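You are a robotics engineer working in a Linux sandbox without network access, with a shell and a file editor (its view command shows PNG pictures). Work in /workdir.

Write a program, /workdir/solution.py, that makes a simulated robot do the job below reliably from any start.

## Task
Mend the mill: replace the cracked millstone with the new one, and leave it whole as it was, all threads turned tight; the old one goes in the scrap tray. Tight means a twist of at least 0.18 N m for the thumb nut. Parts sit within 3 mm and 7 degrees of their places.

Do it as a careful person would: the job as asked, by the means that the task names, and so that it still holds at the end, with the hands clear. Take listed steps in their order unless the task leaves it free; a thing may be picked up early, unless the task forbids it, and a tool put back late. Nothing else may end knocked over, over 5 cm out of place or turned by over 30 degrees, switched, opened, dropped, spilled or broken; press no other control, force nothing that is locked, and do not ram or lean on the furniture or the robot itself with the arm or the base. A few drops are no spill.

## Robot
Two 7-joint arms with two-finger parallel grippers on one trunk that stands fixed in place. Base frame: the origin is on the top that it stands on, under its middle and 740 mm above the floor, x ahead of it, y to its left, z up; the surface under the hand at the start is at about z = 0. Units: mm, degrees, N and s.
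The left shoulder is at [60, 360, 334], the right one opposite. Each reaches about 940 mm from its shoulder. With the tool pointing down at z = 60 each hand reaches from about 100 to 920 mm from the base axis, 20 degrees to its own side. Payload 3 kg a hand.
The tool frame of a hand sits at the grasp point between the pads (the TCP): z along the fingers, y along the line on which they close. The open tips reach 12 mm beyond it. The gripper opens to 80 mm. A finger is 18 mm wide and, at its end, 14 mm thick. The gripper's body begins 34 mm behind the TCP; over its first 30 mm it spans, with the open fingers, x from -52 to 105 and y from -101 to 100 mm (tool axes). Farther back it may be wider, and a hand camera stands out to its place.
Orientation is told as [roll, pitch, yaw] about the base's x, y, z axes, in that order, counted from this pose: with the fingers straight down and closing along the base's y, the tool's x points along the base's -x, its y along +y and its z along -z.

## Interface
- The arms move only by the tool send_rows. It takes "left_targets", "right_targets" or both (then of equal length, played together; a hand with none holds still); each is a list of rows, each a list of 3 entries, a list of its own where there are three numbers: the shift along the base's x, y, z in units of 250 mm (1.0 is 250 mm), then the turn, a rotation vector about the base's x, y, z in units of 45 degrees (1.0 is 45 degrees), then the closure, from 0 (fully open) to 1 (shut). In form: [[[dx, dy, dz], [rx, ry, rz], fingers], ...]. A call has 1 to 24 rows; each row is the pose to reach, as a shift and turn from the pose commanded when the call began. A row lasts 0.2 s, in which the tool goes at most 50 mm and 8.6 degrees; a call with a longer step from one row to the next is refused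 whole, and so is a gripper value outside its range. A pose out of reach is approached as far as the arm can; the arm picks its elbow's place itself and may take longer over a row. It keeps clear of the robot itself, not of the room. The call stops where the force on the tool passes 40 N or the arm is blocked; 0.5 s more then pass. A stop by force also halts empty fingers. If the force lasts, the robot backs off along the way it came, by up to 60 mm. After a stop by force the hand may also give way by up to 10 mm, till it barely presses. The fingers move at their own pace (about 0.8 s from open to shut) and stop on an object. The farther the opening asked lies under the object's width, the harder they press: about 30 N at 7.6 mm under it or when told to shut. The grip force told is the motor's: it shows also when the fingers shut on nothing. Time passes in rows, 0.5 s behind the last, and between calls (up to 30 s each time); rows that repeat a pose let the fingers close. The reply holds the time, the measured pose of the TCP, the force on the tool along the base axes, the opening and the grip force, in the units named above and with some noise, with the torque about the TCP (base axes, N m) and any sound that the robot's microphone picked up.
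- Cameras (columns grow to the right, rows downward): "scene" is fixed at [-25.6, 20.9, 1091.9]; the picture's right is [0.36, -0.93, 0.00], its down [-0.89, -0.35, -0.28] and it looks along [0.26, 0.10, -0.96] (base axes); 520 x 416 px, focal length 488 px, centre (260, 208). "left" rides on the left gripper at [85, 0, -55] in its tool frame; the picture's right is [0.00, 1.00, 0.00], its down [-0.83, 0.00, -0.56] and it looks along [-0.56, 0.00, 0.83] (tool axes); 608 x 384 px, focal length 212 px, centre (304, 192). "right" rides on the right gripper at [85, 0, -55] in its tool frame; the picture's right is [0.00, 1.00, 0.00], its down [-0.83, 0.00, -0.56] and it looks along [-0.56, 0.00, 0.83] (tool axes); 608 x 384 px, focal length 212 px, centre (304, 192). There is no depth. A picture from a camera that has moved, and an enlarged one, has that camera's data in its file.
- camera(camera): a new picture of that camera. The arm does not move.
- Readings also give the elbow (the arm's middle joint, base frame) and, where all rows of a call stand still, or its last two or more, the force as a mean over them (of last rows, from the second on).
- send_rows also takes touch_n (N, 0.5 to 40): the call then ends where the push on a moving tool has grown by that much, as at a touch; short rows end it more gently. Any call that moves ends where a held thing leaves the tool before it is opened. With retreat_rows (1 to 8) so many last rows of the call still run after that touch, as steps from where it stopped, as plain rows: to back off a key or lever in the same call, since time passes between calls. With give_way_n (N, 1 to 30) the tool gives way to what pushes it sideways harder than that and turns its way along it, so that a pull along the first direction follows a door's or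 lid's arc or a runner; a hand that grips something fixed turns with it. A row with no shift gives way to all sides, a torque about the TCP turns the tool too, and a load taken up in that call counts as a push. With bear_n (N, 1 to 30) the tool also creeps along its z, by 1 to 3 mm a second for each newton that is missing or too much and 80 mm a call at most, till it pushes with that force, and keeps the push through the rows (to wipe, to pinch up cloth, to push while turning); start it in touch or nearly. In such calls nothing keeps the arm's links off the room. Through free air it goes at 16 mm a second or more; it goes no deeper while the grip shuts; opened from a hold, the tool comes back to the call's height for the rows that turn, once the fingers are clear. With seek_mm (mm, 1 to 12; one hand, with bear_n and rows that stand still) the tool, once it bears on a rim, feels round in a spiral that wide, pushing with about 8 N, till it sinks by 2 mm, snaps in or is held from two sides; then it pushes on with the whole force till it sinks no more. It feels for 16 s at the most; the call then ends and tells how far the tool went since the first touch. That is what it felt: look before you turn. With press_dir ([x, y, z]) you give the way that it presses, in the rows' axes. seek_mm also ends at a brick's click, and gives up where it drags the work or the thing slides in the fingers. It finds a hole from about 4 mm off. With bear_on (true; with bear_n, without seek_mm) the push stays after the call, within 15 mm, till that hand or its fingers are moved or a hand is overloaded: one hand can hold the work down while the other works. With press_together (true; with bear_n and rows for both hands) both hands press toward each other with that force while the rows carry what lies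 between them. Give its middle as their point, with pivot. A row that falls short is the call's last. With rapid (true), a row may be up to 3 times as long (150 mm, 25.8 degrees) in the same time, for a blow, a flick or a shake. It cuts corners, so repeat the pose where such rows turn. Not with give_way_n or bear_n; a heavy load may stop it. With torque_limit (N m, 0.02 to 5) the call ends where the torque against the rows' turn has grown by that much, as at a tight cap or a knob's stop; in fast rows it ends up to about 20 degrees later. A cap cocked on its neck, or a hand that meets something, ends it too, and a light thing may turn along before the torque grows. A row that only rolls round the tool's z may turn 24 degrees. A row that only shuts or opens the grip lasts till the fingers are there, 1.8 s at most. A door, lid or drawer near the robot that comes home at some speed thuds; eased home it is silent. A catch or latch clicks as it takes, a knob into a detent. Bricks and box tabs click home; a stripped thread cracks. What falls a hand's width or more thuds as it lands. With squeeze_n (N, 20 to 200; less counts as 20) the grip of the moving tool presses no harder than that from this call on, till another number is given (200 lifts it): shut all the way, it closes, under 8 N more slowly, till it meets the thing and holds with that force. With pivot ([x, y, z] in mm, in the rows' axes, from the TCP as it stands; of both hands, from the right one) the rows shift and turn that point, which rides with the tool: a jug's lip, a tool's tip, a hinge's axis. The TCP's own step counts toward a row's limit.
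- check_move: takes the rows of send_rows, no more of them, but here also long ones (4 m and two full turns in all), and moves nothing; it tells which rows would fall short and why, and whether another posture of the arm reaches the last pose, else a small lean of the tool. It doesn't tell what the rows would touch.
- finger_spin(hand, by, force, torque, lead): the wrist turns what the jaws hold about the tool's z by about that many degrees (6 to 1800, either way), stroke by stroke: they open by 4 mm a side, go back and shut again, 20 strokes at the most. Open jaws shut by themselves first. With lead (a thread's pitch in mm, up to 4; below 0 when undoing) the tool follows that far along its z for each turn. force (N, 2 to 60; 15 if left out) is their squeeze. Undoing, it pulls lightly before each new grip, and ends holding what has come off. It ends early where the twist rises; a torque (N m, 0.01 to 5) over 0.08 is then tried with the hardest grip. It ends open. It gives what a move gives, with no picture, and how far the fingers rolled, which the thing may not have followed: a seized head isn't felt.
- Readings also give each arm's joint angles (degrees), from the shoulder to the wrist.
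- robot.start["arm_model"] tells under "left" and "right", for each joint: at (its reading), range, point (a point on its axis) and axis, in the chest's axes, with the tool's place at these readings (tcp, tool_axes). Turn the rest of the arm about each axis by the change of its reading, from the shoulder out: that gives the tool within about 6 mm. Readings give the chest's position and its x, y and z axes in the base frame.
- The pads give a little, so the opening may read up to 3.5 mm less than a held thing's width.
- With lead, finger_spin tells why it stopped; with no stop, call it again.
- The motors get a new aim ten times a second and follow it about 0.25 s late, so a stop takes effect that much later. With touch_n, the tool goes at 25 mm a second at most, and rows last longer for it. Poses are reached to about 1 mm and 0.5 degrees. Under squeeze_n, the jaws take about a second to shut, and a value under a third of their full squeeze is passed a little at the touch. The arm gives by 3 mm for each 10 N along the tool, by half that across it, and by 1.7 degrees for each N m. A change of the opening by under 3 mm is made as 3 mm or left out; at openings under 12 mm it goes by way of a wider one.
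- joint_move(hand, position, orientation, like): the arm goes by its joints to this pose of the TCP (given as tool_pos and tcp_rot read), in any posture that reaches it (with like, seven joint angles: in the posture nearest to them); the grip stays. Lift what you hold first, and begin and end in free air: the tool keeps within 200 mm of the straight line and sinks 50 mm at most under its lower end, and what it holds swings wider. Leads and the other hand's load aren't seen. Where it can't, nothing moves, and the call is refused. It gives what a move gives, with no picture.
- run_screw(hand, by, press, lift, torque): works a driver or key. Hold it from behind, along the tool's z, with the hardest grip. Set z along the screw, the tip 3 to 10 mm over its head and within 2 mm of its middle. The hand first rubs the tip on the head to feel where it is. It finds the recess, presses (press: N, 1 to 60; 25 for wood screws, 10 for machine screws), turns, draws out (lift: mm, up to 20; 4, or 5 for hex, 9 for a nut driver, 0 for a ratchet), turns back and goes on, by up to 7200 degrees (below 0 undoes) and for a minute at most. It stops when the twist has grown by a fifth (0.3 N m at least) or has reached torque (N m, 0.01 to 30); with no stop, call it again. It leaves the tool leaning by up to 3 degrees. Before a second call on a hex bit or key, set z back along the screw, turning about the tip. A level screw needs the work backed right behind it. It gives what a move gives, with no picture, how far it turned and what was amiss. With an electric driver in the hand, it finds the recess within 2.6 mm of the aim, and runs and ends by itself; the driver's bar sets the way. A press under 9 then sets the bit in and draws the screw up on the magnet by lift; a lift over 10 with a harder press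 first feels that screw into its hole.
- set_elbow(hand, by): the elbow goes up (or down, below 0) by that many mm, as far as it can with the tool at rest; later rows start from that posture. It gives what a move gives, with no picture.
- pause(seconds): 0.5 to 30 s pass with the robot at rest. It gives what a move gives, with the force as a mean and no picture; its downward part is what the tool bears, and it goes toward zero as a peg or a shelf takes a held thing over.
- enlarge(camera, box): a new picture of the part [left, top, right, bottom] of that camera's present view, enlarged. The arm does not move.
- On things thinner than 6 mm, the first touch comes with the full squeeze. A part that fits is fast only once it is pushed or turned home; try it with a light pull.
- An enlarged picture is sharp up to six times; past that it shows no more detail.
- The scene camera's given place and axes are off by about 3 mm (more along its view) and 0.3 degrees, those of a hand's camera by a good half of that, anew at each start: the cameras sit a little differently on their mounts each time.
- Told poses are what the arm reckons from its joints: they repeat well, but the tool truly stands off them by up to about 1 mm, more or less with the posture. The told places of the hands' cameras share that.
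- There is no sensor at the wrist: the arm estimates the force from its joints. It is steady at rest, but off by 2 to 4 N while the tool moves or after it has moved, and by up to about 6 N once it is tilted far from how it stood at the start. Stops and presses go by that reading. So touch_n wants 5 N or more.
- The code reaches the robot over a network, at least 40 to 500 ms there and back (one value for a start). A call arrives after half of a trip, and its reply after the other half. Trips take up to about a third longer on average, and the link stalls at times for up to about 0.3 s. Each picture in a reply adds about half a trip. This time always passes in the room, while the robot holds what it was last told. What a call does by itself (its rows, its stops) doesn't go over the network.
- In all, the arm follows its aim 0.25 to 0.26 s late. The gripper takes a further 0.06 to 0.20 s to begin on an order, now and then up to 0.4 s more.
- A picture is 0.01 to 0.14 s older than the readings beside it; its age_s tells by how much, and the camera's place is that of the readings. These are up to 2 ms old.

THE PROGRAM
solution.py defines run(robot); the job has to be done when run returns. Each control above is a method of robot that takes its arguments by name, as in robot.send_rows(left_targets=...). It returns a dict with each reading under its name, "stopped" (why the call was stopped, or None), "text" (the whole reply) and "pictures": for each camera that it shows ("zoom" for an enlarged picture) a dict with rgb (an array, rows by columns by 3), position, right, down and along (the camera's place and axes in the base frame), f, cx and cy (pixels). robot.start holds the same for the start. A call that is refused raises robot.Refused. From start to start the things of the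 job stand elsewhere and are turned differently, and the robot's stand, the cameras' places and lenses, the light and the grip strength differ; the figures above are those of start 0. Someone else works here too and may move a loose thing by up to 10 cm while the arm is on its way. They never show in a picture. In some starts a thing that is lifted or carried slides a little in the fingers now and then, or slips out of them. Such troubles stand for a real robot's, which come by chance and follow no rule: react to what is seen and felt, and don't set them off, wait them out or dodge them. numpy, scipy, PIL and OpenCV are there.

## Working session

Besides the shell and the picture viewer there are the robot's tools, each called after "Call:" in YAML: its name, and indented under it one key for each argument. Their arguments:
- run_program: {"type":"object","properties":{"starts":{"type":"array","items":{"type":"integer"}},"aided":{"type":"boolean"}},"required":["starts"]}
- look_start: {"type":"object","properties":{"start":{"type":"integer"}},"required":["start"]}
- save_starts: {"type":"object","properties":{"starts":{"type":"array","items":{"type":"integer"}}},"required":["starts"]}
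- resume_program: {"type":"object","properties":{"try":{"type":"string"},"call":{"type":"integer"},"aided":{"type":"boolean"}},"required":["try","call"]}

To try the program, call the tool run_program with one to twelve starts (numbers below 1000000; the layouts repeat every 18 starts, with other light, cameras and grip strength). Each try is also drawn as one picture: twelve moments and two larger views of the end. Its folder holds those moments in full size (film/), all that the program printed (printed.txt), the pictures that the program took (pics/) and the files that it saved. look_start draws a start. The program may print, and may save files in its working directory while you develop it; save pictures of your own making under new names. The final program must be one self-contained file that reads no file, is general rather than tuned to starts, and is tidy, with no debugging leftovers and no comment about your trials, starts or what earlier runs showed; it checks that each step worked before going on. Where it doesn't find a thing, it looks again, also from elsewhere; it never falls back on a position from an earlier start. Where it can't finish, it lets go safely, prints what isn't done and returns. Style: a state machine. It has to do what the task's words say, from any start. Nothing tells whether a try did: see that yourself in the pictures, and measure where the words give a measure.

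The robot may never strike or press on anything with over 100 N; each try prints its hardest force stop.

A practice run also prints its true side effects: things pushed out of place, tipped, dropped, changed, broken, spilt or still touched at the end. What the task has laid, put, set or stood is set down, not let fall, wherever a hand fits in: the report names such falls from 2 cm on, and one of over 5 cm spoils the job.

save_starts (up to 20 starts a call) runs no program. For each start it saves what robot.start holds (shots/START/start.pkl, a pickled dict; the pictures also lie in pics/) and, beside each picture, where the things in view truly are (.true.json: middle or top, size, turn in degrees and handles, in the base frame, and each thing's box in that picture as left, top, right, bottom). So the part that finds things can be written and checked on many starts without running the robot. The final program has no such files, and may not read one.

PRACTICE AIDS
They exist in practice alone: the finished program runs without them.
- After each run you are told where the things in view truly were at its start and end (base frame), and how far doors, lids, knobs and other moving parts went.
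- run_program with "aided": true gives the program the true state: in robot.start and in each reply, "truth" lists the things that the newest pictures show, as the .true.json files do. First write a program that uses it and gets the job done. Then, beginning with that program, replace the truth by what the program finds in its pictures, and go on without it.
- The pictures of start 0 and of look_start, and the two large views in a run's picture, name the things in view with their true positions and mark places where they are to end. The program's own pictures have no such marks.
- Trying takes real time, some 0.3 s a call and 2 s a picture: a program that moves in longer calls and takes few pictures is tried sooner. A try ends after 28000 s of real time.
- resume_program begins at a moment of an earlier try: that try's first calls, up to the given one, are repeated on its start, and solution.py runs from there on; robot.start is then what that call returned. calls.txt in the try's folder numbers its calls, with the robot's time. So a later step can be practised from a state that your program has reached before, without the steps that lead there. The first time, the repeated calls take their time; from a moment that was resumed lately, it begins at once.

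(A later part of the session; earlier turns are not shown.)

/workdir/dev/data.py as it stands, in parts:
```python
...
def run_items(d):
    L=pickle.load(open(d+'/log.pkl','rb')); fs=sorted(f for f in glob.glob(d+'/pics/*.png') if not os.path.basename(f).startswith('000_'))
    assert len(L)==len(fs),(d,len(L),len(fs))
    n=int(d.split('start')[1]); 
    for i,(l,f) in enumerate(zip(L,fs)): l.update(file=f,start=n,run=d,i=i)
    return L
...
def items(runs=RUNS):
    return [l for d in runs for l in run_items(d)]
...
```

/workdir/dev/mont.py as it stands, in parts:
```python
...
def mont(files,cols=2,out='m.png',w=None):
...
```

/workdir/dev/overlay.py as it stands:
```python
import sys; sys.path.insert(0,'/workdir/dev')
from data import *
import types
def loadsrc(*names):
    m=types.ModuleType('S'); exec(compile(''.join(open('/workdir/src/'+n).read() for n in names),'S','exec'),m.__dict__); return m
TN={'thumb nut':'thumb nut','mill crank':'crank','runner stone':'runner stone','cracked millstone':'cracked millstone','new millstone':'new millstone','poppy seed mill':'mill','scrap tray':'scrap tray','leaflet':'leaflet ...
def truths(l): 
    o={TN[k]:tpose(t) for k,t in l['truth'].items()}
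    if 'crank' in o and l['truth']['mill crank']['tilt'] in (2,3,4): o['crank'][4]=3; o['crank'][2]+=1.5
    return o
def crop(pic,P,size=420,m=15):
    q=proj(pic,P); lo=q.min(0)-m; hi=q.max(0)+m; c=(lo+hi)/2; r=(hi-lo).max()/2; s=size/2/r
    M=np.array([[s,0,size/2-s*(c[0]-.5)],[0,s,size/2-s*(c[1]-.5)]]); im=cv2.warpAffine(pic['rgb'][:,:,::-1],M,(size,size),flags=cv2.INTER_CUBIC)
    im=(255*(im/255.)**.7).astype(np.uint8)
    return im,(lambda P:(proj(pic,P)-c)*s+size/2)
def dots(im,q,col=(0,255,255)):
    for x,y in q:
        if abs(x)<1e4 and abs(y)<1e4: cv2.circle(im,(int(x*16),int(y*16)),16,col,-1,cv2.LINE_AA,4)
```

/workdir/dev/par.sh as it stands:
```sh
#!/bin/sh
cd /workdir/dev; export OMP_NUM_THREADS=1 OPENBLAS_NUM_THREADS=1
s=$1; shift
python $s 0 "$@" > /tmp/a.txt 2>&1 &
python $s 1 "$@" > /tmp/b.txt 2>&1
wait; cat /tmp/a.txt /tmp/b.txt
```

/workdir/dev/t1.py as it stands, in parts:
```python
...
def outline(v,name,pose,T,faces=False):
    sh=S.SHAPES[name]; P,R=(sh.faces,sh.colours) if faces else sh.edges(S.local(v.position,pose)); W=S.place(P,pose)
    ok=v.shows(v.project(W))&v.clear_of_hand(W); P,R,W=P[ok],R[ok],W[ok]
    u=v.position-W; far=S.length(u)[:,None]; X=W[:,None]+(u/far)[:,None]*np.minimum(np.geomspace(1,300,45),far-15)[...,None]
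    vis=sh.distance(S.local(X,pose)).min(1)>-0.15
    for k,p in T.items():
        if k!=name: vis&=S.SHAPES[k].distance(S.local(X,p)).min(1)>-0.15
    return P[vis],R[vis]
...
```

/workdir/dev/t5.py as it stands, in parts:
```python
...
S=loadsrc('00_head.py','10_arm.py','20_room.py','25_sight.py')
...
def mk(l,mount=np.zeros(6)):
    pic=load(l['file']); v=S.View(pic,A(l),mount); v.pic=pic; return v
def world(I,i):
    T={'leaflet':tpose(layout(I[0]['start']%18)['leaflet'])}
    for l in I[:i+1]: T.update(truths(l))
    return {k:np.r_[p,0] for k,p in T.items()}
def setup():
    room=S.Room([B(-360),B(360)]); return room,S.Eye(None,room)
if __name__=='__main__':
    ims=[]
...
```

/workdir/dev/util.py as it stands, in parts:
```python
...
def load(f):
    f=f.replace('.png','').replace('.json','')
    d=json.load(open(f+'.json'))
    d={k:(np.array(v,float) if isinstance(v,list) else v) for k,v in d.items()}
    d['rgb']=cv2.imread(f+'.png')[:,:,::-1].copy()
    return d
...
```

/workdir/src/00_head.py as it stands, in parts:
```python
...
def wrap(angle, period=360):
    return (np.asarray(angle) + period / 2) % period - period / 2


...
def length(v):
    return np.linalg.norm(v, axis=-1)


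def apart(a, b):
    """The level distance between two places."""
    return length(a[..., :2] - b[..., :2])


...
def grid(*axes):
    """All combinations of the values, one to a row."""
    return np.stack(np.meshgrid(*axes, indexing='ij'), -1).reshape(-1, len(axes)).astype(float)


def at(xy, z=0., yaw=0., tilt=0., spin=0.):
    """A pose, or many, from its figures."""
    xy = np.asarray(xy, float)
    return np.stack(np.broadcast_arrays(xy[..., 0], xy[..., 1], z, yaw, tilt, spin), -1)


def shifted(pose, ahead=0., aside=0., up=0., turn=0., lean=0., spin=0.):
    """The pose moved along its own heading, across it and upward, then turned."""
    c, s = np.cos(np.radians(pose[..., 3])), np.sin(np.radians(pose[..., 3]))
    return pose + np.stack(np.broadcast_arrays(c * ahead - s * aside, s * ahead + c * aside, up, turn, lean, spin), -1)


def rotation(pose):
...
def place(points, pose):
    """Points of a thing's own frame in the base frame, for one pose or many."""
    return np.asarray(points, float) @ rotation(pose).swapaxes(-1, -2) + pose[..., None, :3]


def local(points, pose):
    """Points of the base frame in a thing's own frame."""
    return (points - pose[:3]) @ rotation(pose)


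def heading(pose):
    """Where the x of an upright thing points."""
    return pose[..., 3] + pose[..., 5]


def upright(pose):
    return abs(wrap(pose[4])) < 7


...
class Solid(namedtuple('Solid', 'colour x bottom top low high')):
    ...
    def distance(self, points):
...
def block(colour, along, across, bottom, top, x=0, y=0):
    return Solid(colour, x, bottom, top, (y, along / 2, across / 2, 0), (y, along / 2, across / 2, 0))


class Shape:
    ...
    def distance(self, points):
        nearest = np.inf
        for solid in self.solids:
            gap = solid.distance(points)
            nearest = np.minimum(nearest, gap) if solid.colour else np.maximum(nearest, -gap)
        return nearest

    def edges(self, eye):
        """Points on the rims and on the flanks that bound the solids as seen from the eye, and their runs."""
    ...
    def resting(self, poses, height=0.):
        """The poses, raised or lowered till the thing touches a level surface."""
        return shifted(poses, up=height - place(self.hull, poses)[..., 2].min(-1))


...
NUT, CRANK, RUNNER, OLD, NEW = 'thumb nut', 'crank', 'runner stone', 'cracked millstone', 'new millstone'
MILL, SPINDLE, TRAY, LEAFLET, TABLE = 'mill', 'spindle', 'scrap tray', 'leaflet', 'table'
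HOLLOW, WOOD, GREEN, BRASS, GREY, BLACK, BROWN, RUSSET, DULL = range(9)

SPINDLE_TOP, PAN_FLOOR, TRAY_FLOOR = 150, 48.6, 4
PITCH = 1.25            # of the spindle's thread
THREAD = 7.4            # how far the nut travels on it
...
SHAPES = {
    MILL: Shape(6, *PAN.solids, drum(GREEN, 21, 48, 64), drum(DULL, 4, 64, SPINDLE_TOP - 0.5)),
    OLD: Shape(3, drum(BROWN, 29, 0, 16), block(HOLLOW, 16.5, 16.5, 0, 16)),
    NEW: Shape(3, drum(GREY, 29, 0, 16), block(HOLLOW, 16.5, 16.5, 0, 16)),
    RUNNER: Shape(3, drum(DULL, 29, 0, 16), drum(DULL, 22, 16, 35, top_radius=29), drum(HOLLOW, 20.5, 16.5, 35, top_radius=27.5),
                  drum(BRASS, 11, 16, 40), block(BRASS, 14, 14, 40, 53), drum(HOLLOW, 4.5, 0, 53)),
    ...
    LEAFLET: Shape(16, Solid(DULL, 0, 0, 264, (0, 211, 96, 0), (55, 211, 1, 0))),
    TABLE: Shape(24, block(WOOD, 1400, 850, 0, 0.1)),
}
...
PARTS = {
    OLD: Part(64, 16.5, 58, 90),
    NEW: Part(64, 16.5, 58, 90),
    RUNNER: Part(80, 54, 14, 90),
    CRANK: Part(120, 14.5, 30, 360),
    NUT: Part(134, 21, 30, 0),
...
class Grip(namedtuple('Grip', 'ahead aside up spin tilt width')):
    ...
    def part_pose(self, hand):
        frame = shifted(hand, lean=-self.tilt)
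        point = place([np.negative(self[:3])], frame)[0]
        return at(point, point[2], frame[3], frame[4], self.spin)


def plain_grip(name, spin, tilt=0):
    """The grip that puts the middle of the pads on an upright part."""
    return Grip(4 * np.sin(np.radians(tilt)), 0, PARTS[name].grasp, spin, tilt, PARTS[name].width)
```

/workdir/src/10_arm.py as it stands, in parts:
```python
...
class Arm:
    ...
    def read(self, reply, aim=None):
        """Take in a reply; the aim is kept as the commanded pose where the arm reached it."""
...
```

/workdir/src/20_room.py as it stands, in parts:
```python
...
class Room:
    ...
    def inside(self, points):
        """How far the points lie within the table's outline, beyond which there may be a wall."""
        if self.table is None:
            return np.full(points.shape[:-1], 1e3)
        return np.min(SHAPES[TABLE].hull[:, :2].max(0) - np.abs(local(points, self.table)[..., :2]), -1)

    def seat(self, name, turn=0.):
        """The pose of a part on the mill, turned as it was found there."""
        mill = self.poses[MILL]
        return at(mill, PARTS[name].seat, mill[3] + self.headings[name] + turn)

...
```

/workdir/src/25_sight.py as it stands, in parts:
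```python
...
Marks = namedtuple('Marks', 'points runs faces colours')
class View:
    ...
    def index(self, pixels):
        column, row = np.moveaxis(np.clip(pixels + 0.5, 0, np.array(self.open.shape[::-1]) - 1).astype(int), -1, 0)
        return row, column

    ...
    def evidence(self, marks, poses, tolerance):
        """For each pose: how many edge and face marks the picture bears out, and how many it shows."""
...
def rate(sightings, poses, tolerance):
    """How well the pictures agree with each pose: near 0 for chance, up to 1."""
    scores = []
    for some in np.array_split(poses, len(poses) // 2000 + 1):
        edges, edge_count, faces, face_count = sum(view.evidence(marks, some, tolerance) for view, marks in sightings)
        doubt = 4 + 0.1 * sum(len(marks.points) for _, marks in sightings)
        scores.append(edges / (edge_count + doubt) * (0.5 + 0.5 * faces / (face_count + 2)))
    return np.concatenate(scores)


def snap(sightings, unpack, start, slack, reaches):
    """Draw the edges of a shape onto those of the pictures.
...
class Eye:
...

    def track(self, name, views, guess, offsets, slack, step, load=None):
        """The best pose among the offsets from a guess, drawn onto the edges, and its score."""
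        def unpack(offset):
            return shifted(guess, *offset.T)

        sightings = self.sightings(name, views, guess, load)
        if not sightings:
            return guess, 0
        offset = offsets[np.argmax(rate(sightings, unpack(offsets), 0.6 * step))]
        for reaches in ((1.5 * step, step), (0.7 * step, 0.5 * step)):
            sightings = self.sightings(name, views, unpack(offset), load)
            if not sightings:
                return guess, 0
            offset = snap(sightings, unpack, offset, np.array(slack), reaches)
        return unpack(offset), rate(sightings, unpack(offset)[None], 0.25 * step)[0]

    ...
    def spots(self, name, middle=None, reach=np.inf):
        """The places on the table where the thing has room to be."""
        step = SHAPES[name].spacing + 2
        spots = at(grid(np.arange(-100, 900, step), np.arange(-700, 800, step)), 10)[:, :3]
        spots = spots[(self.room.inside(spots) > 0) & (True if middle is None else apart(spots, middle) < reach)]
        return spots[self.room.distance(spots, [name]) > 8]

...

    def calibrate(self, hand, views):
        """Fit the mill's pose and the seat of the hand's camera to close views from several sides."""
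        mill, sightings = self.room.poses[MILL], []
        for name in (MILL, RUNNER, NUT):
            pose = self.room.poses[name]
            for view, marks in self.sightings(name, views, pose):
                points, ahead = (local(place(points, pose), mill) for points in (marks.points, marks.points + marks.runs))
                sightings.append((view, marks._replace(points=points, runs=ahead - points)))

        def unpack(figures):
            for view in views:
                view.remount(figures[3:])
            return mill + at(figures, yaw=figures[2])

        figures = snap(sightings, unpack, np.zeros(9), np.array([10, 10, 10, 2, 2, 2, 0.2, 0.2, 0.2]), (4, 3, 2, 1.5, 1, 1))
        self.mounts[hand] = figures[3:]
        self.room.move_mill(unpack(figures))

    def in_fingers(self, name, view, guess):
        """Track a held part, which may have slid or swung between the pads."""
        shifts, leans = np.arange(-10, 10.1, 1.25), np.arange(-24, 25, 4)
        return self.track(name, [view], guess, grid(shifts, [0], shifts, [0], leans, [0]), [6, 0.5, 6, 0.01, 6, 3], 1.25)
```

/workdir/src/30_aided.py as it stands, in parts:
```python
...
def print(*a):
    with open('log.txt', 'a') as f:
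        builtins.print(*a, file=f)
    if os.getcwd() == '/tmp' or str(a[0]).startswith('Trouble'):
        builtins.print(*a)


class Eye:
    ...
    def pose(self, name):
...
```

View /workdir/m.png

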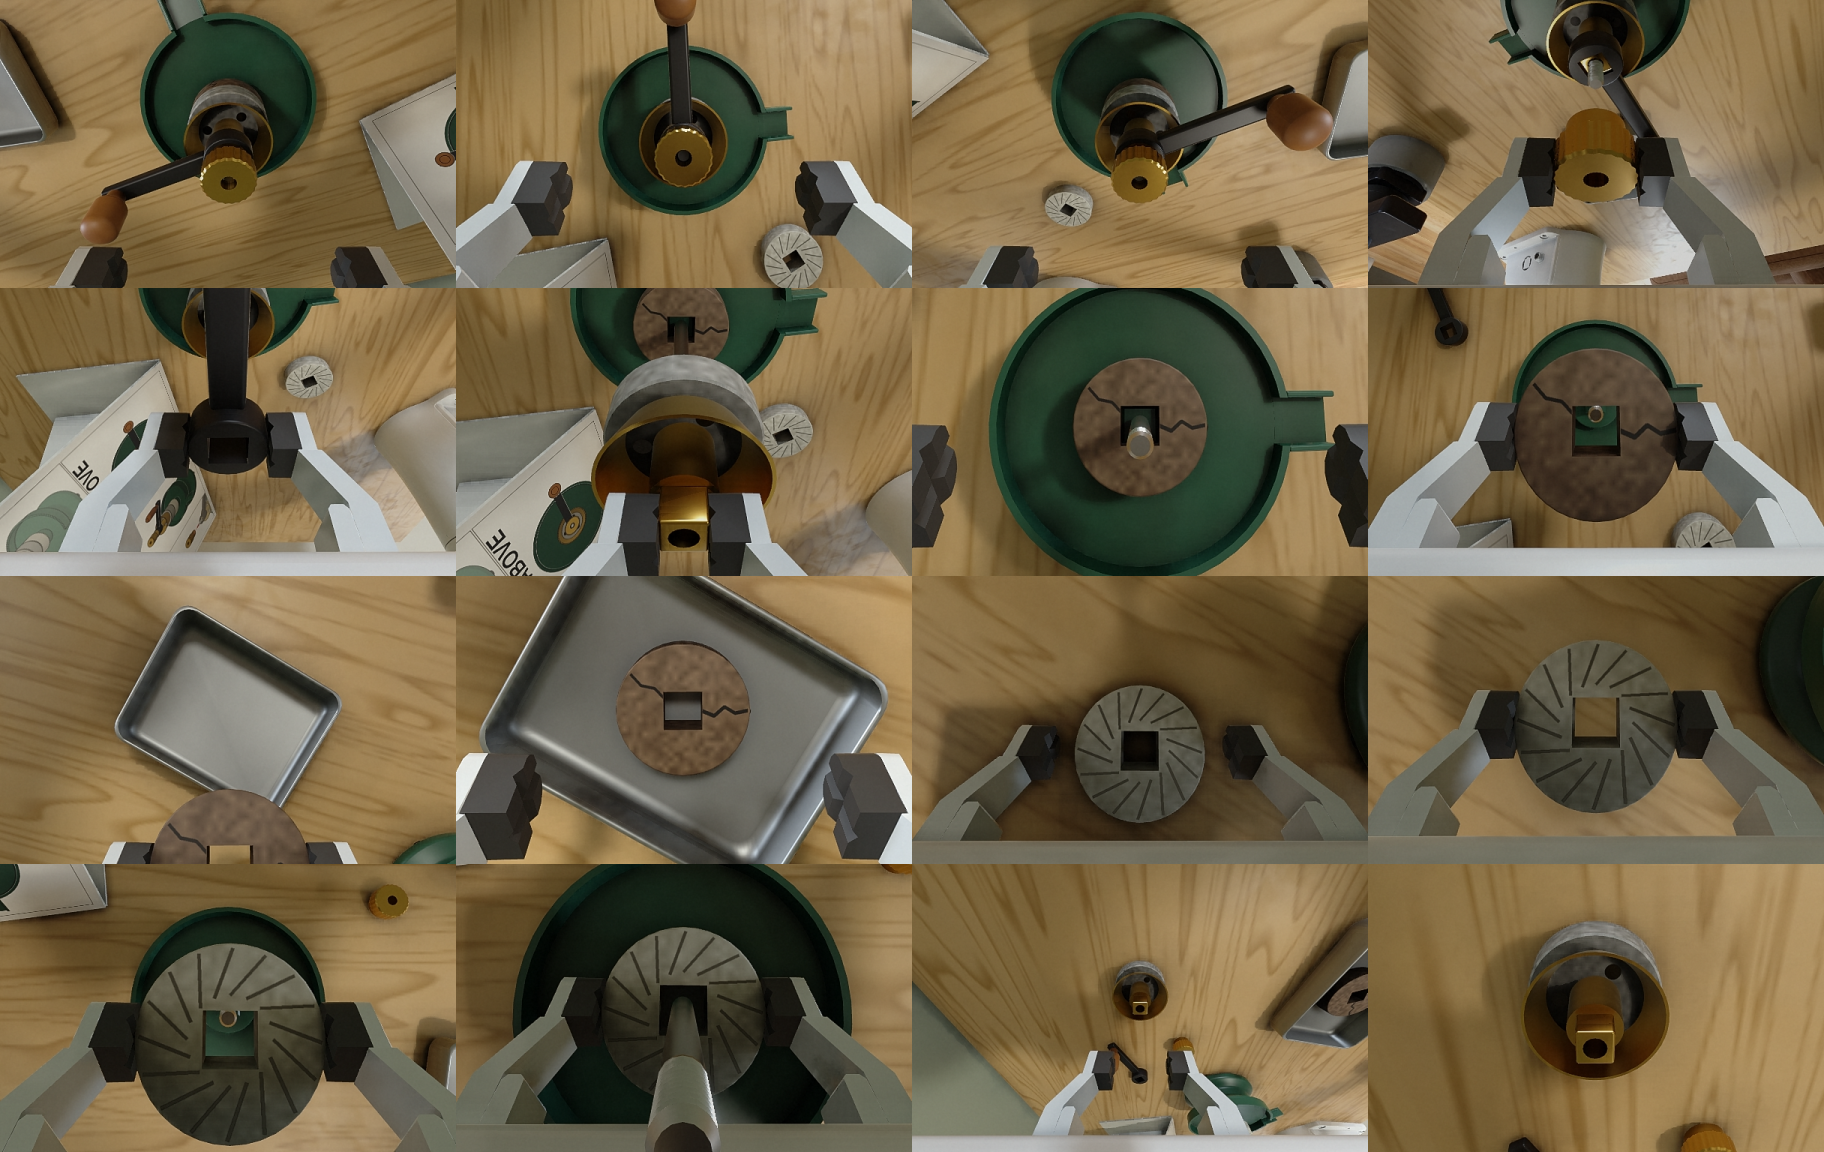

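```bash
cd /workdir; python - <<'E'
p='src/25_sight.py'; s=open(p).read()
a=s.index("    def track(self"); 
s=s[:a]+'''    def outline(self, name, pose):
        """The marks that a thing shows from above."""
        return self.marks(name, pose, pose[:3] + (0, 0, 2e3), lambda rays: True)

    def spin(self, name, views, pose, tolerance):
        """How far a thing that is mostly round is spun from the pose, going by its other edges."""
        marks, half = self.outline(name, pose), (PARTS[name].period if name in PARTS else 360) / 2
        keyed = np.abs(np.sum(marks.points * marks.runs, 1)) > 0.15 * length(marks.points[:, :2])
        keyed &= np.abs(marks.runs[:, 2]) < 0.1
        marks, spins = marks._replace(points=marks.points[keyed], runs=marks.runs[keyed]), np.arange(-half, half, 3)
        return spins[np.argmax(rate([(view, marks) for view in views], shifted(pose, spin=spins), tolerance))]

    def track(self, name, views, guess, offsets, slack, step, load=None):
        """The best pose among the offsets from a guess, drawn onto the edges, and its score."""
        def unpack(offset):
            return shifted(guess, *offset.T)

        sightings = self.sightings(name, views, guess, load)
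        if not sightings:
            return guess, 0
        offset = offsets[np.argmax(rate(sightings, unpack(offsets), 0.6 * step))].copy()
        for reaches in ((1.5 * step, step), (0.7 * step, 0.5 * step)):
            if slack[5] >= 45:
                offset[5] += self.spin(name, views, unpack(offset), 0.4 * reaches[0])
            sightings = self.sightings(name, views, unpack(offset), load)
            if not sightings:
                return guess, 0
            offset = snap(sightings, unpack, offset, np.maximum(slack, 0.01), reaches)
        return unpack(offset), rate(sightings, unpack(offset)[None], 0.25 * step)[0]

    def settle(self, name, views, guess, load=None):
        """Track a thing that lies about where and how it is thought to."""
        step, loose = SHAPES[name].spacing / 2 + 0.5, not upright(guess)
        shifts = step * np.arange(-5, 6)
        turns = np.arange(-4, 5) * min(4, 500 / SHAPES[name].radius) if loose or name not in ROUND else np.zeros(1)
        slack = [20, 20, 3 * loose, 20 * turns.any(), 6 * loose, 60 * (name in (OLD, NEW, RUNNER))]
        return self.track(name, views, guess, grid(shifts, shifts, [0], turns, [0], [0]), slack, step, load)

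    def on_spindle(self, name, views, guess):
        """Track a part that the spindle runs through, which may stand a little high."""
        turns = np.arange(-9, 10, 3) if name == CRANK else [0]
        slack = [1, 1, 6, 10 * (name == CRANK), 2 * (name == CRANK), 60 * (name in (OLD, NEW, RUNNER))]
        return self.track(name, views, guess, grid([0], [0], np.arange(-9, 9.1, 1.5), turns, [0], [0]), slack, 1.5)

    def in_fingers(self, name, views, guess):
        """Track a held part, which may have slid or swung between the pads."""
        shifts, leans = np.arange(-10, 10.1, 1.25), np.arange(-24, 25, 4)
        return self.track(name, views, guess, grid(shifts, [0], shifts, [0], leans, [0]), [6, 0.5, 6, 0, 6, 3], 1.25)

    def sweep(self, name, views, spots, stances, count):
        """The likeliest poses over the spots; stances are (tilt, spin, height of what it lies on)."""
        shape, poses, scores = SHAPES[name], [], []
        for tilt, spin, height in stances:
            stance = shape.resting(at((0, 0), 0, 0, tilt, spin), height)
            marks = Marks(*(part[::len(part) // 60 + 1] for part in self.outline(name, stance)))
            yaws = np.arange(0, 180 if name in (TRAY, TABLE) else 360, np.clip(1000 / shape.radius, 5, 20))
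            trials = np.vstack([stance + at(spots, yaw=yaw) for yaw in ([0] if name in ROUND and tilt % 180 == 0 else yaws)])
            if name == TABLE:
                trials = trials[self.room.bears_all(trials)]
            poses.append(trials)
            scores.append(rate([(view, marks) for view in views], trials, shape.spacing / 2 + 1))
        poses, scores, best = np.vstack(poses), np.concatenate(scores), []
        for _ in range(count):
            best.append(poses[np.argmax(scores)])
            scores[(apart(poses, best[-1]) < min(60, shape.radius / 2)) & (np.abs(poses - best[-1])[:, 3:].max(1) < 45)] = -1
        return best

    def spots(self, name, middle=None, reach=np.inf):
        """The places on the table where the thing has room to be."""
        step = SHAPES[name].spacing + 2
        spots = at(grid(np.arange(-100, 900, step), np.arange(-700, 800, step)), 10)[:, :3]
        spots = spots[(self.room.inside(spots) > 0) & (True if middle is None else apart(spots, middle) < reach)]
        return spots if name == TABLE else spots[self.room.distance(spots, [name]) > 8]

    def locate(self, name, views, spots, stances=((0, 0, 0),), load=None):
        """Poses of a thing over the spots with their scores, the best first."""
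        guesses = self.sweep(name, views, spots, stances, 5) if len(spots) else []
        return sorted((self.settle(name, views, guess, load) for guess in guesses), key=lambda found: -found[1])

'''+s[s.index("    def calibrate(self"):s.rindex("    def in_fingers(self")].rstrip()+"\n"
open(p,'w').write(s)
p='src/00_head.py'; s=open(p).read()
s=s.replace("HOLLOW, WOOD,","ROUND = (NUT, RUNNER, OLD, NEW, MILL)\nHOLLOW, WOOD,")
open(p,'w').write(s)
p='src/20_room.py'; s=open(p).read()
s=s.replace('''    def seat(self''','''    def bears_all(self, tables):
        """Whether the robot and the things that are known would stand on a table at each of these poses."""
        feet = np.array([pose[:3] for pose in (*self.poses.values(), *(pose for _, pose in self.fixtures))])
        return np.all(np.abs((feet - tables[:, None, :3]) @ rotation(tables))[..., :2] < TABLE_HALF, (1, 2))

    def seat(self''').replace("SHAPES[TABLE].hull[:, :2].max(0)","TABLE_HALF").replace("mill[3] + self.headings[name] + turn","heading(mill) + self.headings[name] + turn")
open(p,'w').write(s)
p='src/00_head.py'; s=open(p).read()
s=s.replace("PITCH = 1.25 ","TABLE_HALF = np.array([700, 425])\nPITCH = 1.25 ").replace("block(WOOD, 1400, 850, 0, 0.1)","block(WOOD, *2 * TABLE_HALF, 0, 0.1)")
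open(p,'w').write(s)
E
cat > dev/t6.py <<'E'
from t5 import *
import pickle
C={}
for d in RUNS[int(sys.argv[1])::2]:
    I=run_items(d); T=world(I,5); room,eye=setup(); V=[mk(l) for l in I[:3]]; t=time.time(); out=[]
    T['table']=S.shifted(T['mill'],0,-5)
    def loc(name):
        c=eye.locate(name,V,eye.spots(name)); p,s=c[0]; e=p-T[name]
        other=max([b for a,b in c if S.apart(a,p)>30],default=0)
        out.append(f"{name[:4]} {s:.2f}/{other:.2f} {S.apart(p,T[name]):.0f} {S.wrap(S.heading(e),{'scrap tray':180,'table':180,'new millstone':90}.get(name,360)):.0f}")
        return p
    mill=room.poses['mill']=loc('mill')
    for k in ('cracked millstone','runner stone','thumb nut'): room.poses[k]=room.seat(k)
    mill[3]+=eye.spin('mill',V,mill,2)
    yaws=S.grid([0],[0],[0],range(-180,180,4),[0],[0])
    crank,s1=eye.track('crank',V,room.seat('crank'),yaws,[3,3,0,200,0,0],3)
    room.poses['crank']=crank
    room.table=loc('table')
    for k in ('leaflet','scrap tray','new millstone'): room.poses[k]=loc(k)
    Z=[mk(l) for l in I[3:6]]
    e0=S.wrap(mill[3]-T['mill'][3])
    room.poses['runner stone'][3]=crank[3]
    eye.calibrate('right',Z)
    f=lambda e:np.r_[e[:2],S.wrap(e[3])]
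    print(d[-11:],' | '.join(out),round(e0),f(crank-T['crank']),round(s1,2),f(room.poses['mill']-T['mill']),eye.mounts['right'],round(time.time()-t),flush=True)
    C[d]=(room.poses['mill'],eye.mounts['right'])
pickle.dump(C,open(f'/workdir/dev/cal{sys.argv[1]}.pkl','wb'))
E
dev/par.sh t6.py
```

```text
/014_start1 mill 0.33/0.12 1 90 | tabl 0.42/0.22 2 0 | leaf 0.45/-0.02 4 1 | scra 0.63/0.00 2 -1 | new  0.51/0.15 2 -6 0 [-0.9  1.5  0.1] 0.44 [-0.2  0.3  0.7] [ 1.5 -1.2 -2.4  0.1  0.2  0. ] 19
014_start14 mill 0.34/0.10 2 90 | tabl 0.45/0.43 392 -90 | leaf 0.05/0.02 1000 -82 | scra 0.65/0.00 3 -0 | new  0.06/0.03 339 20 0 [-1.1 -2.2  0.2] 0.44 [-0.8 -0.4  0.1] [ 1.   0.9 -2.2  0.1  0.2 -0.1] 15
/014_start8 mill 0.32/0.12 2 90 | tabl 0.48/0.44 385 -90 | leaf 0.11/0.10 295 177 | scra 0.63/0.00 3 -0 | new  0.27/0.17 1 -12 0 [ 1.3  1.2 -0.3] 0.33 [-0.5 -0.  -0.5] [-1.3 -1.3  2.  -0.1  0.2  0.1] 15
017_start20 mill 0.38/0.12 3 90 | tabl 0.43/0.26 4 -0 | leaf 0.53/0.31 3 0 | scra 0.51/0.00 3 -1 | new  0.55/0.00 2 2 0 [ 2.4 -0.1 -0.6] 0.36 [0.1 0.5 0.2] [-0.9  2.   0.6  0.   0.2 -0.3] 20
017_start23 mill 0.36/0.13 2 90 | tabl 0.37/0.32 314 -2 | leaf 0.13/0.11 655 25 | scra 0.58/0.00 6 -0 | new  0.60/0.05 1 -6 0 [2.2 0.7 0.2] 0.4 [ 0.7 -0.5 -0.5] [-0.1 -0.7  1.7 -0.   0.3 -0.3] 16
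017_start25 mill 0.37/0.11 1 90 | tabl 0.38/0.29 2 0 | leaf 0.31/0.19 2 0 | scra 0.55/0.00 3 0 | new  0.36/0.06 2 -1 0 [ 0.2 -1.  -0.5] 0.36 [ 0.2 -0.4  0.4] [ 1.6 -0.   2.1 -0.   0.3 -0.1] 19
017_start27 mill 0.38/0.11 3 90 | tabl 0.37/0.21 5 -0 | leaf 0.55/0.36 2 0 | scra 0.61/0.00 0 0 | new  0.49/0.09 3 -3 0 [-1.2 -1.5  0.3] 0.45 [-0.  -0.5  0. ] [ 1.2  0.5  1.1  0.1  0.2 -0.4] 20
017_start31 mill 0.36/0.13 2 135 | tabl 0.35/0.25 1 -0 | leaf 0.51/0.33 1 0 | scra 0.58/0.14 3 -0 | new  0.55/0.18 1 2 0 [ 0.1 -0.8 -0.3] 0.4 [ 0.8 -0.2 -0.3] [ 0.7  0.7  1.9  0.   0.2 -0. ] 18
017_start35 mill 0.39/0.13 2 90 | tabl 0.31/0.26 4 0 | leaf 0.53/0.38 3 -0 | scra 0.67/0.00 3 -1 | new  0.64/0.13 3 1 0 [-2.2 -0.6 -0.1] 0.39 [-0.7 -0.6  0.6] [ 0.3 -0.1  1.3  0.  -0.  -0.1] 19
014_start11 mill 0.44/0.13 3 135 | tabl 0.41/0.24 2 0 | leaf 0.44/0.26 0 -0 | scra 0.66/0.40 2 0 | new  0.46/0.00 2 3 0 [-2.4 -2.2  0.7] 0.43 [-1.  -0.7  0.2] [ 0.3  0.4 -0.1  0.1  0.3 -0.1] 17
/014_start3 mill 0.36/0.12 2 135 | tabl 0.39/0.31 2 0 | leaf 0.56/0.35 1 -0 | scra 0.60/0.00 4 -0 | new  0.54/0.07 1 1 0 [ 1.2 -1.5 -0.7] 0.42 [-0.  -1.3 -1. ] [-0.4  1.1  0.2  0.   0.1 -0.1] 19
017_start18 mill 0.37/0.14 3 90 | tabl 0.34/0.23 4 0 | leaf 0.60/0.48 2 1 | scra 0.54/0.13 2 -0 | new  0.54/0.00 3 -0 0 [-1.2 -1.2 -0.3] 0.45 [ 0.2 -1.1  1.1] [ 1.4  1.1  1.1 -0.2  0.1 -0.1] 20
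017_start22 mill 0.39/0.10 1 90 | tabl 0.33/0.27 3 0 | leaf 0.58/0.35 2 1 | scra 0.54/0.08 0 1 | new  0.58/0.20 1 1 0 [ 1.2 -2.1 -1.5] 0.41 [ 0.4 -0.5  0.5] [ 2.2 -0.2  1.7  0.1  0.2  0.1] 21
017_start24 mill 0.39/0.13 1 90 | tabl 0.40/0.35 387 90 | leaf 0.39/0.29 21 0 | scra 0.67/0.00 2 -0 | new  0.59/0.00 0 2 0 [-1.1  0.4  0.9] 0.41 [-0.3  0.4 -1. ] [-0.1  0.2  0.9 -0.1  0.1 -0.3] 14
017_start26 mill 0.30/0.13 1 90 | tabl 0.47/0.43 389 -90 | leaf 0.20/0.11 232 -1 | scra 0.61/0.00 1 0 | new  0.36/0.11 3 -1 0 [-2.1  0.9 -0.4] 0.31 [ 0.2 -0.3  1. ] [ 3.1  0.2 -1.1 -0.1  0.1 -0. ] 15
017_start29 mill 0.41/0.13 1 135 | tabl 0.38/0.24 2 -0 | leaf 0.52/0.35 0 -0 | scra 0.66/0.34 1 -1 | new  0.56/0.35 2 -1 0 [-3.1 -0.6  0.5] 0.4 [-0.8 -0.2 -0.7] [ 0.6  0.  -0.8 -0.1  0.2  0.2] 17
017_start33 mill 0.35/0.12 2 90 | tabl 0.58/0.44 4 0 | leaf 0.54/0.42 2 1 | scra 0.61/0.00 2 1 | new  0.43/0.11 2 -5 0 [ 0.7  0.2 -0.5] 0.41 [0.4 0.1 0.9] [ 1.4 -0.4 -1.7  0.1  0.2  0.1] 20
```

```bash
cd /workdir; python - <<'E'
p='src/25_sight.py'; s=open(p).read()
s=s.replace("""            if name == TABLE:
                trials = trials[self.room.bears_all(trials)]
""","").replace("180 if name in (TRAY, TABLE) else 360","180 if name == TRAY else 360")
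s=s.replace("return spots if name == TABLE else spots[","return spots[")
s=s.replace("""    def calibrate(self""","""    def table(self, views):
        \"\"\"The pose of the table under the mill: that with the most edge that the pictures bear out.\"\"\"
        marks, shifts = Marks(*(part[::4] for part in self.outline(TABLE, np.zeros(6)))), np.arange(-480, 481, 30)
        poses = [at(self.room.poses[MILL][:2] + grid(shifts, shifts), yaw=yaw) for yaw in range(0, 180, 4)]
        support = [sum(view.evidence(marks, some, 15)[0] for view in views) for some in poses]
        return self.settle(TABLE, views, np.vstack(poses)[np.argmax(support)])

    def calibrate(self""")
open(p,'w').write(s)
p='src/20_room.py'; s=open(p).read()
a=s.index("    def bears_all"); b=s.index("    def seat(self")
open(p,'w').write(s[:a]+s[b:])
p='dev/t6.py'; s=open(p).read()
s=s.replace("c=eye.locate(name,V,eye.spots(name));","c=[eye.table(V)] if name=='table' else eye.locate(name,V,eye.spots(name));")
open(p,'w').write(s)
E
dev/par.sh t6.py | cut -c1-150
```

```text
/014_start1 mill 0.33/0.12 1 90 | tabl 0.41/0.00 2 0 | leaf 0.45/-0.02 4 1 | scra 0.63/0.00 2 -1 | new  0.51/0.15 2 -6 0 [-0.9  1.5  0.1] 0.44 [-0.2  
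014_start14 mill 0.34/0.10 2 90 | tabl 0.43/0.00 5 0 | leaf 0.60/0.42 2 0 | scra 0.65/0.00 3 -0 | new  0.58/0.00 2 7 0 [-1.1 -2.2  0.2] 0.44 [-0.8 -0.
/014_start8 mill 0.32/0.12 2 90 | tabl 0.44/0.00 7 -0 | leaf 0.68/0.44 2 0 | scra 0.63/0.00 3 -0 | new  0.27/0.17 1 -12 0 [ 1.3  1.2 -0.3] 0.33 [-0.5 
017_start20 mill 0.38/0.12 3 90 | tabl 0.43/0.00 4 -0 | leaf 0.53/0.31 3 0 | scra 0.51/0.00 3 -1 | new  0.55/0.00 2 2 0 [ 2.4 -0.1 -0.6] 0.36 [0.1 0.5
017_start23 mill 0.36/0.13 2 90 | tabl 0.33/0.00 1 0 | leaf 0.54/0.33 4 0 | scra 0.58/0.00 6 -0 | new  0.60/0.08 1 -6 0 [2.2 0.7 0.2] 0.4 [ 0.7 -0.5 -
017_start25 mill 0.37/0.11 1 90 | tabl 0.38/0.00 2 0 | leaf 0.31/0.19 2 0 | scra 0.55/0.00 3 0 | new  0.36/0.06 2 -1 0 [ 0.2 -1.  -0.5] 0.36 [ 0.2 -0.
017_start27 mill 0.38/0.11 3 90 | tabl 0.37/0.00 5 -0 | leaf 0.55/0.36 2 0 | scra 0.61/0.00 0 0 | new  0.49/0.09 3 -3 0 [-1.2 -1.5  0.3] 0.45 [-0.  -0
017_start31 mill 0.36/0.13 2 135 | tabl 0.35/0.00 1 -0 | leaf 0.51/0.33 1 0 | scra 0.58/0.14 3 -0 | new  0.55/0.18 1 2 0 [ 0.1 -0.8 -0.3] 0.4 [ 0.8 -0
017_start35 mill 0.39/0.13 2 90 | tabl 0.31/0.00 6 0 | leaf 0.53/0.38 3 -0 | scra 0.67/0.00 3 -1 | new  0.64/0.13 3 1 0 [-2.2 -0.6 -0.1] 0.39 [-0.7 -0
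014_start11 mill 0.44/0.13 3 135 | tabl 0.41/0.00 2 0 | leaf 0.44/0.26 0 -0 | scra 0.66/0.40 2 0 | new  0.46/0.00 2 3 0 [-2.4 -2.2  0.7] 0.43 [-1.  -0
/014_start3 mill 0.36/0.12 2 135 | tabl 0.39/0.00 1 0 | leaf 0.56/0.35 1 -0 | scra 0.60/0.00 4 -0 | new  0.54/0.07 1 1 0 [ 1.2 -1.5 -0.7] 0.42 [-0.  -
017_start18 mill 0.37/0.14 3 90 | tabl 0.34/0.00 4 0 | leaf 0.60/0.48 2 1 | scra 0.54/0.13 2 -0 | new  0.54/0.00 3 -0 0 [-1.2 -1.2 -0.3] 0.45 [ 0.2 -1
017_start22 mill 0.39/0.10 1 90 | tabl 0.33/0.00 3 0 | leaf 0.58/0.35 2 1 | scra 0.54/0.08 0 1 | new  0.58/0.20 1 1 0 [ 1.2 -2.1 -1.5] 0.41 [ 0.4 -0.5
017_start24 mill 0.39/0.13 1 90 | tabl 0.35/0.00 6 0 | leaf 0.56/0.30 1 0 | scra 0.67/0.00 2 -0 | new  0.59/0.00 0 2 0 [-1.1  0.4  0.9] 0.41 [-0.3  0.
017_start26 mill 0.30/0.13 1 90 | tabl 0.43/0.00 3 0 | leaf 0.63/0.45 1 -0 | scra 0.61/0.00 1 0 | new  0.37/0.36 559 41 0 [-2.1  0.9 -0.4] 0.31 [ 0.2 
017_start29 mill 0.41/0.13 1 135 | tabl 0.38/0.00 2 -0 | leaf 0.52/0.35 0 -0 | scra 0.66/0.34 1 -1 | new  0.56/0.35 2 -1 0 [-3.1 -0.6  0.5] 0.4 [-0.8 
017_start33 mill 0.35/0.12 2 90 | tabl 0.58/0.00 4 0 | leaf 0.54/0.42 2 1 | scra 0.61/0.00 2 1 | new  0.43/0.11 2 -5 0 [ 0.7  0.2 -0.5] 0.41 [0.4 0.1 
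```

```bash
cd /workdir; cat > dev/dbg1.py <<'E'
from t5 import *
I=run_items('/workdir/runs/017_start26'); T=world(I,5); room,eye=setup(); V=[mk(l) for l in I[:3]]
room.poses.update({k:T[k] for k in T if k!='new millstone'}); room.table=S.shifted(T['mill'],0,-5)
for p,s in eye.locate('new millstone',V,eye.spots('new millstone')):
    print(p,s,[(V.index(v),len(m.points),len(m.faces),v.evidence(m,p[None],.5)[:,0]) for v,m in eye.sightings('new millstone',V,p)])
E
cd dev; python dbg1.py
```

```text
[602.6 532.4   0.    0.    0.    6.1] 0.3542689451073102 [(1, 44, 16, array([20.8, 44. , 11.8, 16. ]))]
[155.3 194.6   0.   -0.   -0.  -35.7] 0.34417305246250607 [(0, 32, 9, array([ 9.6, 32. ,  5.5,  9. ])), (1, 98, 44, array([48.6, 98. , 31.8, 44. ]))]
[637.9 491.2  -0.   -0.    0.  -19.1] 0.16632839005128827 [(1, 49, 22, array([17.9, 49. , 11. , 22. ])), (2, 73, 31, array([13.3, 73. , 15.5, 31. ]))]
[639.  491.9  -0.   -0.    0.  -17.8] 0.16085103476858392 [(1, 48, 22, array([18. , 48. , 10.7, 22. ])), (2, 75, 31, array([13., 75., 16., 31.]))]
[-95. -10.   0.   0.   0.   0.] 0 []
```

```bash
cd /workdir; sed -i 's/doubt = 4 + 0.1 \* sum/doubt = 15 + 0.05 * sum/' src/25_sight.py; cat > dev/t7.py <<'E'
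from t5 import *
import pickle
C={**pickle.load(open('cal0.pkl','rb')),**pickle.load(open('cal1.pkl','rb'))}
rng=np.random.default_rng(1); R=[]
PER={'thumb nut':1e-3,'crank':360,'scrap tray':180,'mill':360}
for d in RUNS[int(sys.argv[1])::2]:
    I=run_items(d); room,eye=setup(); mount=C[d][1]; bias=(C[d][0]-world(I,5)['mill'])*[1,1,0,0,0,0]
    for l in I[6:]:
        kind,_,name=l['tag'].partition(' ')
        if kind not in('find','lifted','carried','seated'): continue
        T=world(I,l['i']); v=mk(l,mount); held=l['held']
        if name not in truths(l): continue
        room.poses={k:p for k,p in T.items() if k!=held}; load_=None; true=T[name]; t=time.time()
        hand=np.r_[l['pose'],0]
        if held:
            g=l['grip']; grip=S.plain_grip(held,S.wrap(T[held][3]-hand[3]),g[4]); load_=(held,grip.part_pose(hand))
        if kind!='find':
            p,s=eye.in_fingers(name,[v],load_[1]); mode='hand'
            tt=[x for k,x in l['truth'].items() if TN[k]==name][0]['tilt']
        elif name in S.PARTS and S.apart(true,T['mill'])<12 and true[2]>55:
            g=true+np.r_[rng.normal(0,[.7,.7,2]),rng.normal(0,2),0,0]; p,s=eye.on_spindle(name,[v],g); mode='spin'
        else:
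            g=true+np.r_[rng.normal(0,[3,3]),0,rng.normal(0,3),0,0]; g[2]=4*(true[2]>2); p,s=eye.settle(name,[v],g,load_); mode='load' if held else 'free'
        e=p-true; el=S.local(p[:3],S.at(true,true[2],hand[3]))
        r=dict(d=d,i=l['i'],name=name,mode=mode,kind=kind,held=held,s=s,e=el,yaw=S.wrap(S.heading(e),PER.get(name,90)),tilt=p[4],t=time.time()-t,p=p,z=hand[2])
        if mode=='free':
            a=rng.uniform(0,7); g=g+S.at(rng.uniform(20,45)*np.array([np.cos(a),np.sin(a)])); room.poses.pop(name); p2,s2=eye.settle(name,[v],g); r['false']=s2*(S.apart(p2,true)>4)
        R.append(r)
pickle.dump(R,open(f'/tmp/r{sys.argv[1]}.pkl','wb'))
E
cat > dev/t7s.py <<'E'
import pickle,numpy as np,collections
np.set_printoptions(precision=2,suppress=True,linewidth=200)
R=pickle.load(open('/tmp/r0.pkl','rb'))+pickle.load(open('/tmp/r1.pkl','rb'))
G=collections.defaultdict(list)
for r in R: G[r['mode'],r['name'][:9],(r['held'] or '')[:5] if r['mode']=='load' else ''].append(r)
for k,g in sorted(G.items()):
    E=np.array([np.r_[r['e'],r['yaw'],r['tilt']] for r in g]); s=np.array([r['s'] for r in g]); f=[r['false'] for r in g if 'false' in r]
    print(*k,len(g),'score',np.percentile(s,[0,10,50]),'false',np.sort(f)[-2:],'med',np.median(E,0).round(1),'sd',(1.48*np.median(abs(E-np.median(E,0)),0)).round(1),'max',abs(E).max(0).round(1),round(np.mean([r['t'] for r in g]),1))
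E
time dev/par.sh t7.py; python dev/t7s.py
```

```text
free cracked m  15 score [0.49 0.58 0.65] false [0.1 0.1] med [-0.1 -0.1 -0.   0.4  0. ] sd [0.7 0.8 0.  0.3 0. ] max [1.3 1.4 0.  3.1 0. ] 0.1
free crank  43 score [0.48 0.51 0.59] false [0.16 0.22] med [ 0. -0. -0. -0.  0.] sd [0.6 0.7 0.  0.6 0. ] max [1.4 1.3 0.  1.1 0. ] 0.1
free new mills  36 score [0.28 0.54 0.61] false [0.11 0.11] med [ 0.3 -0.  -0.   1.  -0. ] sd [0.6 0.7 0.  1.5 0. ] max [1.5 0.9 0.  4.5 0. ] 0.1
free runner st  40 score [0.54 0.6  0.68] false [0.13 0.14] med [ 0.2 -0.4 -0.5 -1.   0. ] sd [0.8 0.5 0.  0.9 0. ] max [1.4 2.8 0.5 3.4 0. ] 0.2
free thumb nut  47 score [0.15 0.18 0.55] false [0.11 0.11] med [-0.2 -0.  -0.   0.  -0. ] sd [0.6 0.9 0.  0.  0. ] max [2.6 3.8 0.  0.  0. ] 0.1
hand cracked m  34 score [0.52 0.55 0.61] false [] med [ 0.2  0.1 -1.5  0.1  0.5] sd [0.5 0.6 0.5 0.2 0.5] max [1.6 1.1 2.1 1.2 1.9] 0.2
hand crank  82 score [0.31 0.49 0.54] false [] med [ 3.2 -0.  -1.1 -0.  -3.1] sd [1.2 0.6 0.9 0.3 1.8] max [7.1 1.3 4.3 1.4 6.5] 0.2
hand new mills  40 score [0.45 0.49 0.56] false [] med [ 0.7  0.  -1.3  0.2  0.6] sd [0.6 0.6 0.6 0.3 0.5] max [1.6 1.2 2.4 1.  2.6] 0.2
hand runner st  82 score [0.49 0.53 0.56] false [] med [ 0.6 -0.1 -0.6 -0.8 -0.1] sd [0.7 0.6 0.3 0.5 0.2] max [2.2 1.8 1.2 2.4 0.7] 0.3
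hand thumb nut  65 score [0.35 0.42 0.52] false [] med [ 1.2  0.1 -1.2 -0.   1.9] sd [0.7 0.7 0.6 0.  0.4] max [3.4 1.4 2.4 0.  2.7] 0.2
load mill crank 11 score [0.36 0.37 0.42] false [] med [-0.2 -0.2  0.  -0.7  0. ] sd [0.8 0.8 0.  1.9 0. ] max [0.9 1.4 0.  6.4 0. ] 0.2
load mill new m 12 score [0.43 0.54 0.57] false [] med [ 0.1 -0.2 -0.  -0.6  0. ] sd [0.5 0.7 0.  2.4 0. ] max [3.5 1.3 0.  3.7 0. ] 0.2
load mill runne 12 score [0.58 0.59 0.63] false [] med [-0.1 -0.2  0.   0.3  0. ] sd [0.6 1.  0.  3.8 0. ] max [1.2 1.1 0.  6.7 0. ] 0.2
load mill thumb 10 score [0.4  0.52 0.54] false [] med [-0.3 -0.   0.  -0.9  0. ] sd [0.6 0.6 0.  3.5 0. ] max [1.3 3.6 0.  6.5 0. ] 0.2
load scrap tra crack 14 score [0.48 0.5  0.61] false [] med [ 0.2 -0.4 -0.  -0.1  0. ] sd [0.8 1.2 0.  0.4 0. ] max [2.4 3.2 0.  0.7 0. ] 0.1
spin cracked m  17 score [0.64 0.65 0.68] false [] med [-0.3 -0.1 -1.   0.2 -0. ] sd [0.4 0.6 0.5 0.3 0. ] max [1.  1.2 2.2 1.  0. ] 0.1
spin crank  34 score [0.22 0.37 0.54] false [] med [ 0.7  0.2  1.5 -0.1  2.7] sd [0.3 0.8 1.  0.3 0.4] max [ 1.9  1.8 11.7  1.3  4.5] 0.1
spin new mills  11 score [0.5  0.57 0.62] false [] med [ 0.3  0.  -0.6  0.6 -0. ] sd [0.6 0.5 0.7 1.  0. ] max [1.  1.3 1.9 1.6 0. ] 0.1
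spin runner st  27 score [0.58 0.63 0.66] false [] med [-0.2 -0.1  0.2 -0.3  0. ] sd [0.7 0.5 0.4 1.3 0. ] max [1.2 1.  0.8 2.7 0. ] 0.2
spin thumb nut  45 score [0.37 0.43 0.53] false [] med [ 0.5  0.1 -0.9 -0.   0. ] sd [0.7 0.5 0.6 0.  0. ] max [2.1 1.1 2.3 0.  0. ] 0.1
real	1m20.653s
user	2m19.154s
sys	0m1.630s
```

```bash
cd /workdir; cat > dev/show.py <<'E'
from t5 import *
import pickle
C={**pickle.load(open('cal0.pkl','rb')),**pickle.load(open('cal1.pkl','rb'))}
R=pickle.load(open('/tmp/r0.pkl','rb'))+pickle.load(open('/tmp/r1.pkl','rb'))
def show(rs,cols=4,size=440):
    ims=[]
    for r in rs:
        I=run_items(r['d']); l=I[r['i']]; v=mk(l,C[r['d']][1]); room,eye=setup(); room.poses={k:p for k,p in world(I,r['i']).items() if k!=l['held']}
        m=eye.sightings(r['name'],[v],r['p'])[0][1]; W=S.place(m.points,r['p'])
        pic=dict(v.pic,position=v.position,right=v.axes[0],down=v.axes[1],along=v.axes[2])
        Wc=W[S.length(m.points[:,:2])<35] if r['mode']=='hand' else W
        im,f=crop(pic,Wc,size,30); dots(im,f(W)); cv2.putText(im,f"{r['d'][-7:]} {r['i']} {r['s']:.2f} {r['e'].round(1)} {r['tilt']:.1f}",(2,12),0,.45,(255,255,255),1); ims.append(im)
    mont(ims,cols,'/workdir/m.png')
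if __name__=='__main__':
    a=sorted([r for r in R if r['mode']=='hand' and r['name']=='crank'],key=lambda r:r['e'][0])
    b=sorted([r for r in R if r['mode']=='free' and r['name']=='thumb nut'],key=lambda r:r['s'])
    c=sorted([r for r in R if r['mode']=='spin' and r['name']=='crank'],key=lambda r:r['s'])
    show([a[0],a[30],a[60],a[-1]]+b[:8:2]+c[:4])
E
cd dev; python show.py
```

```text
(no output)
```

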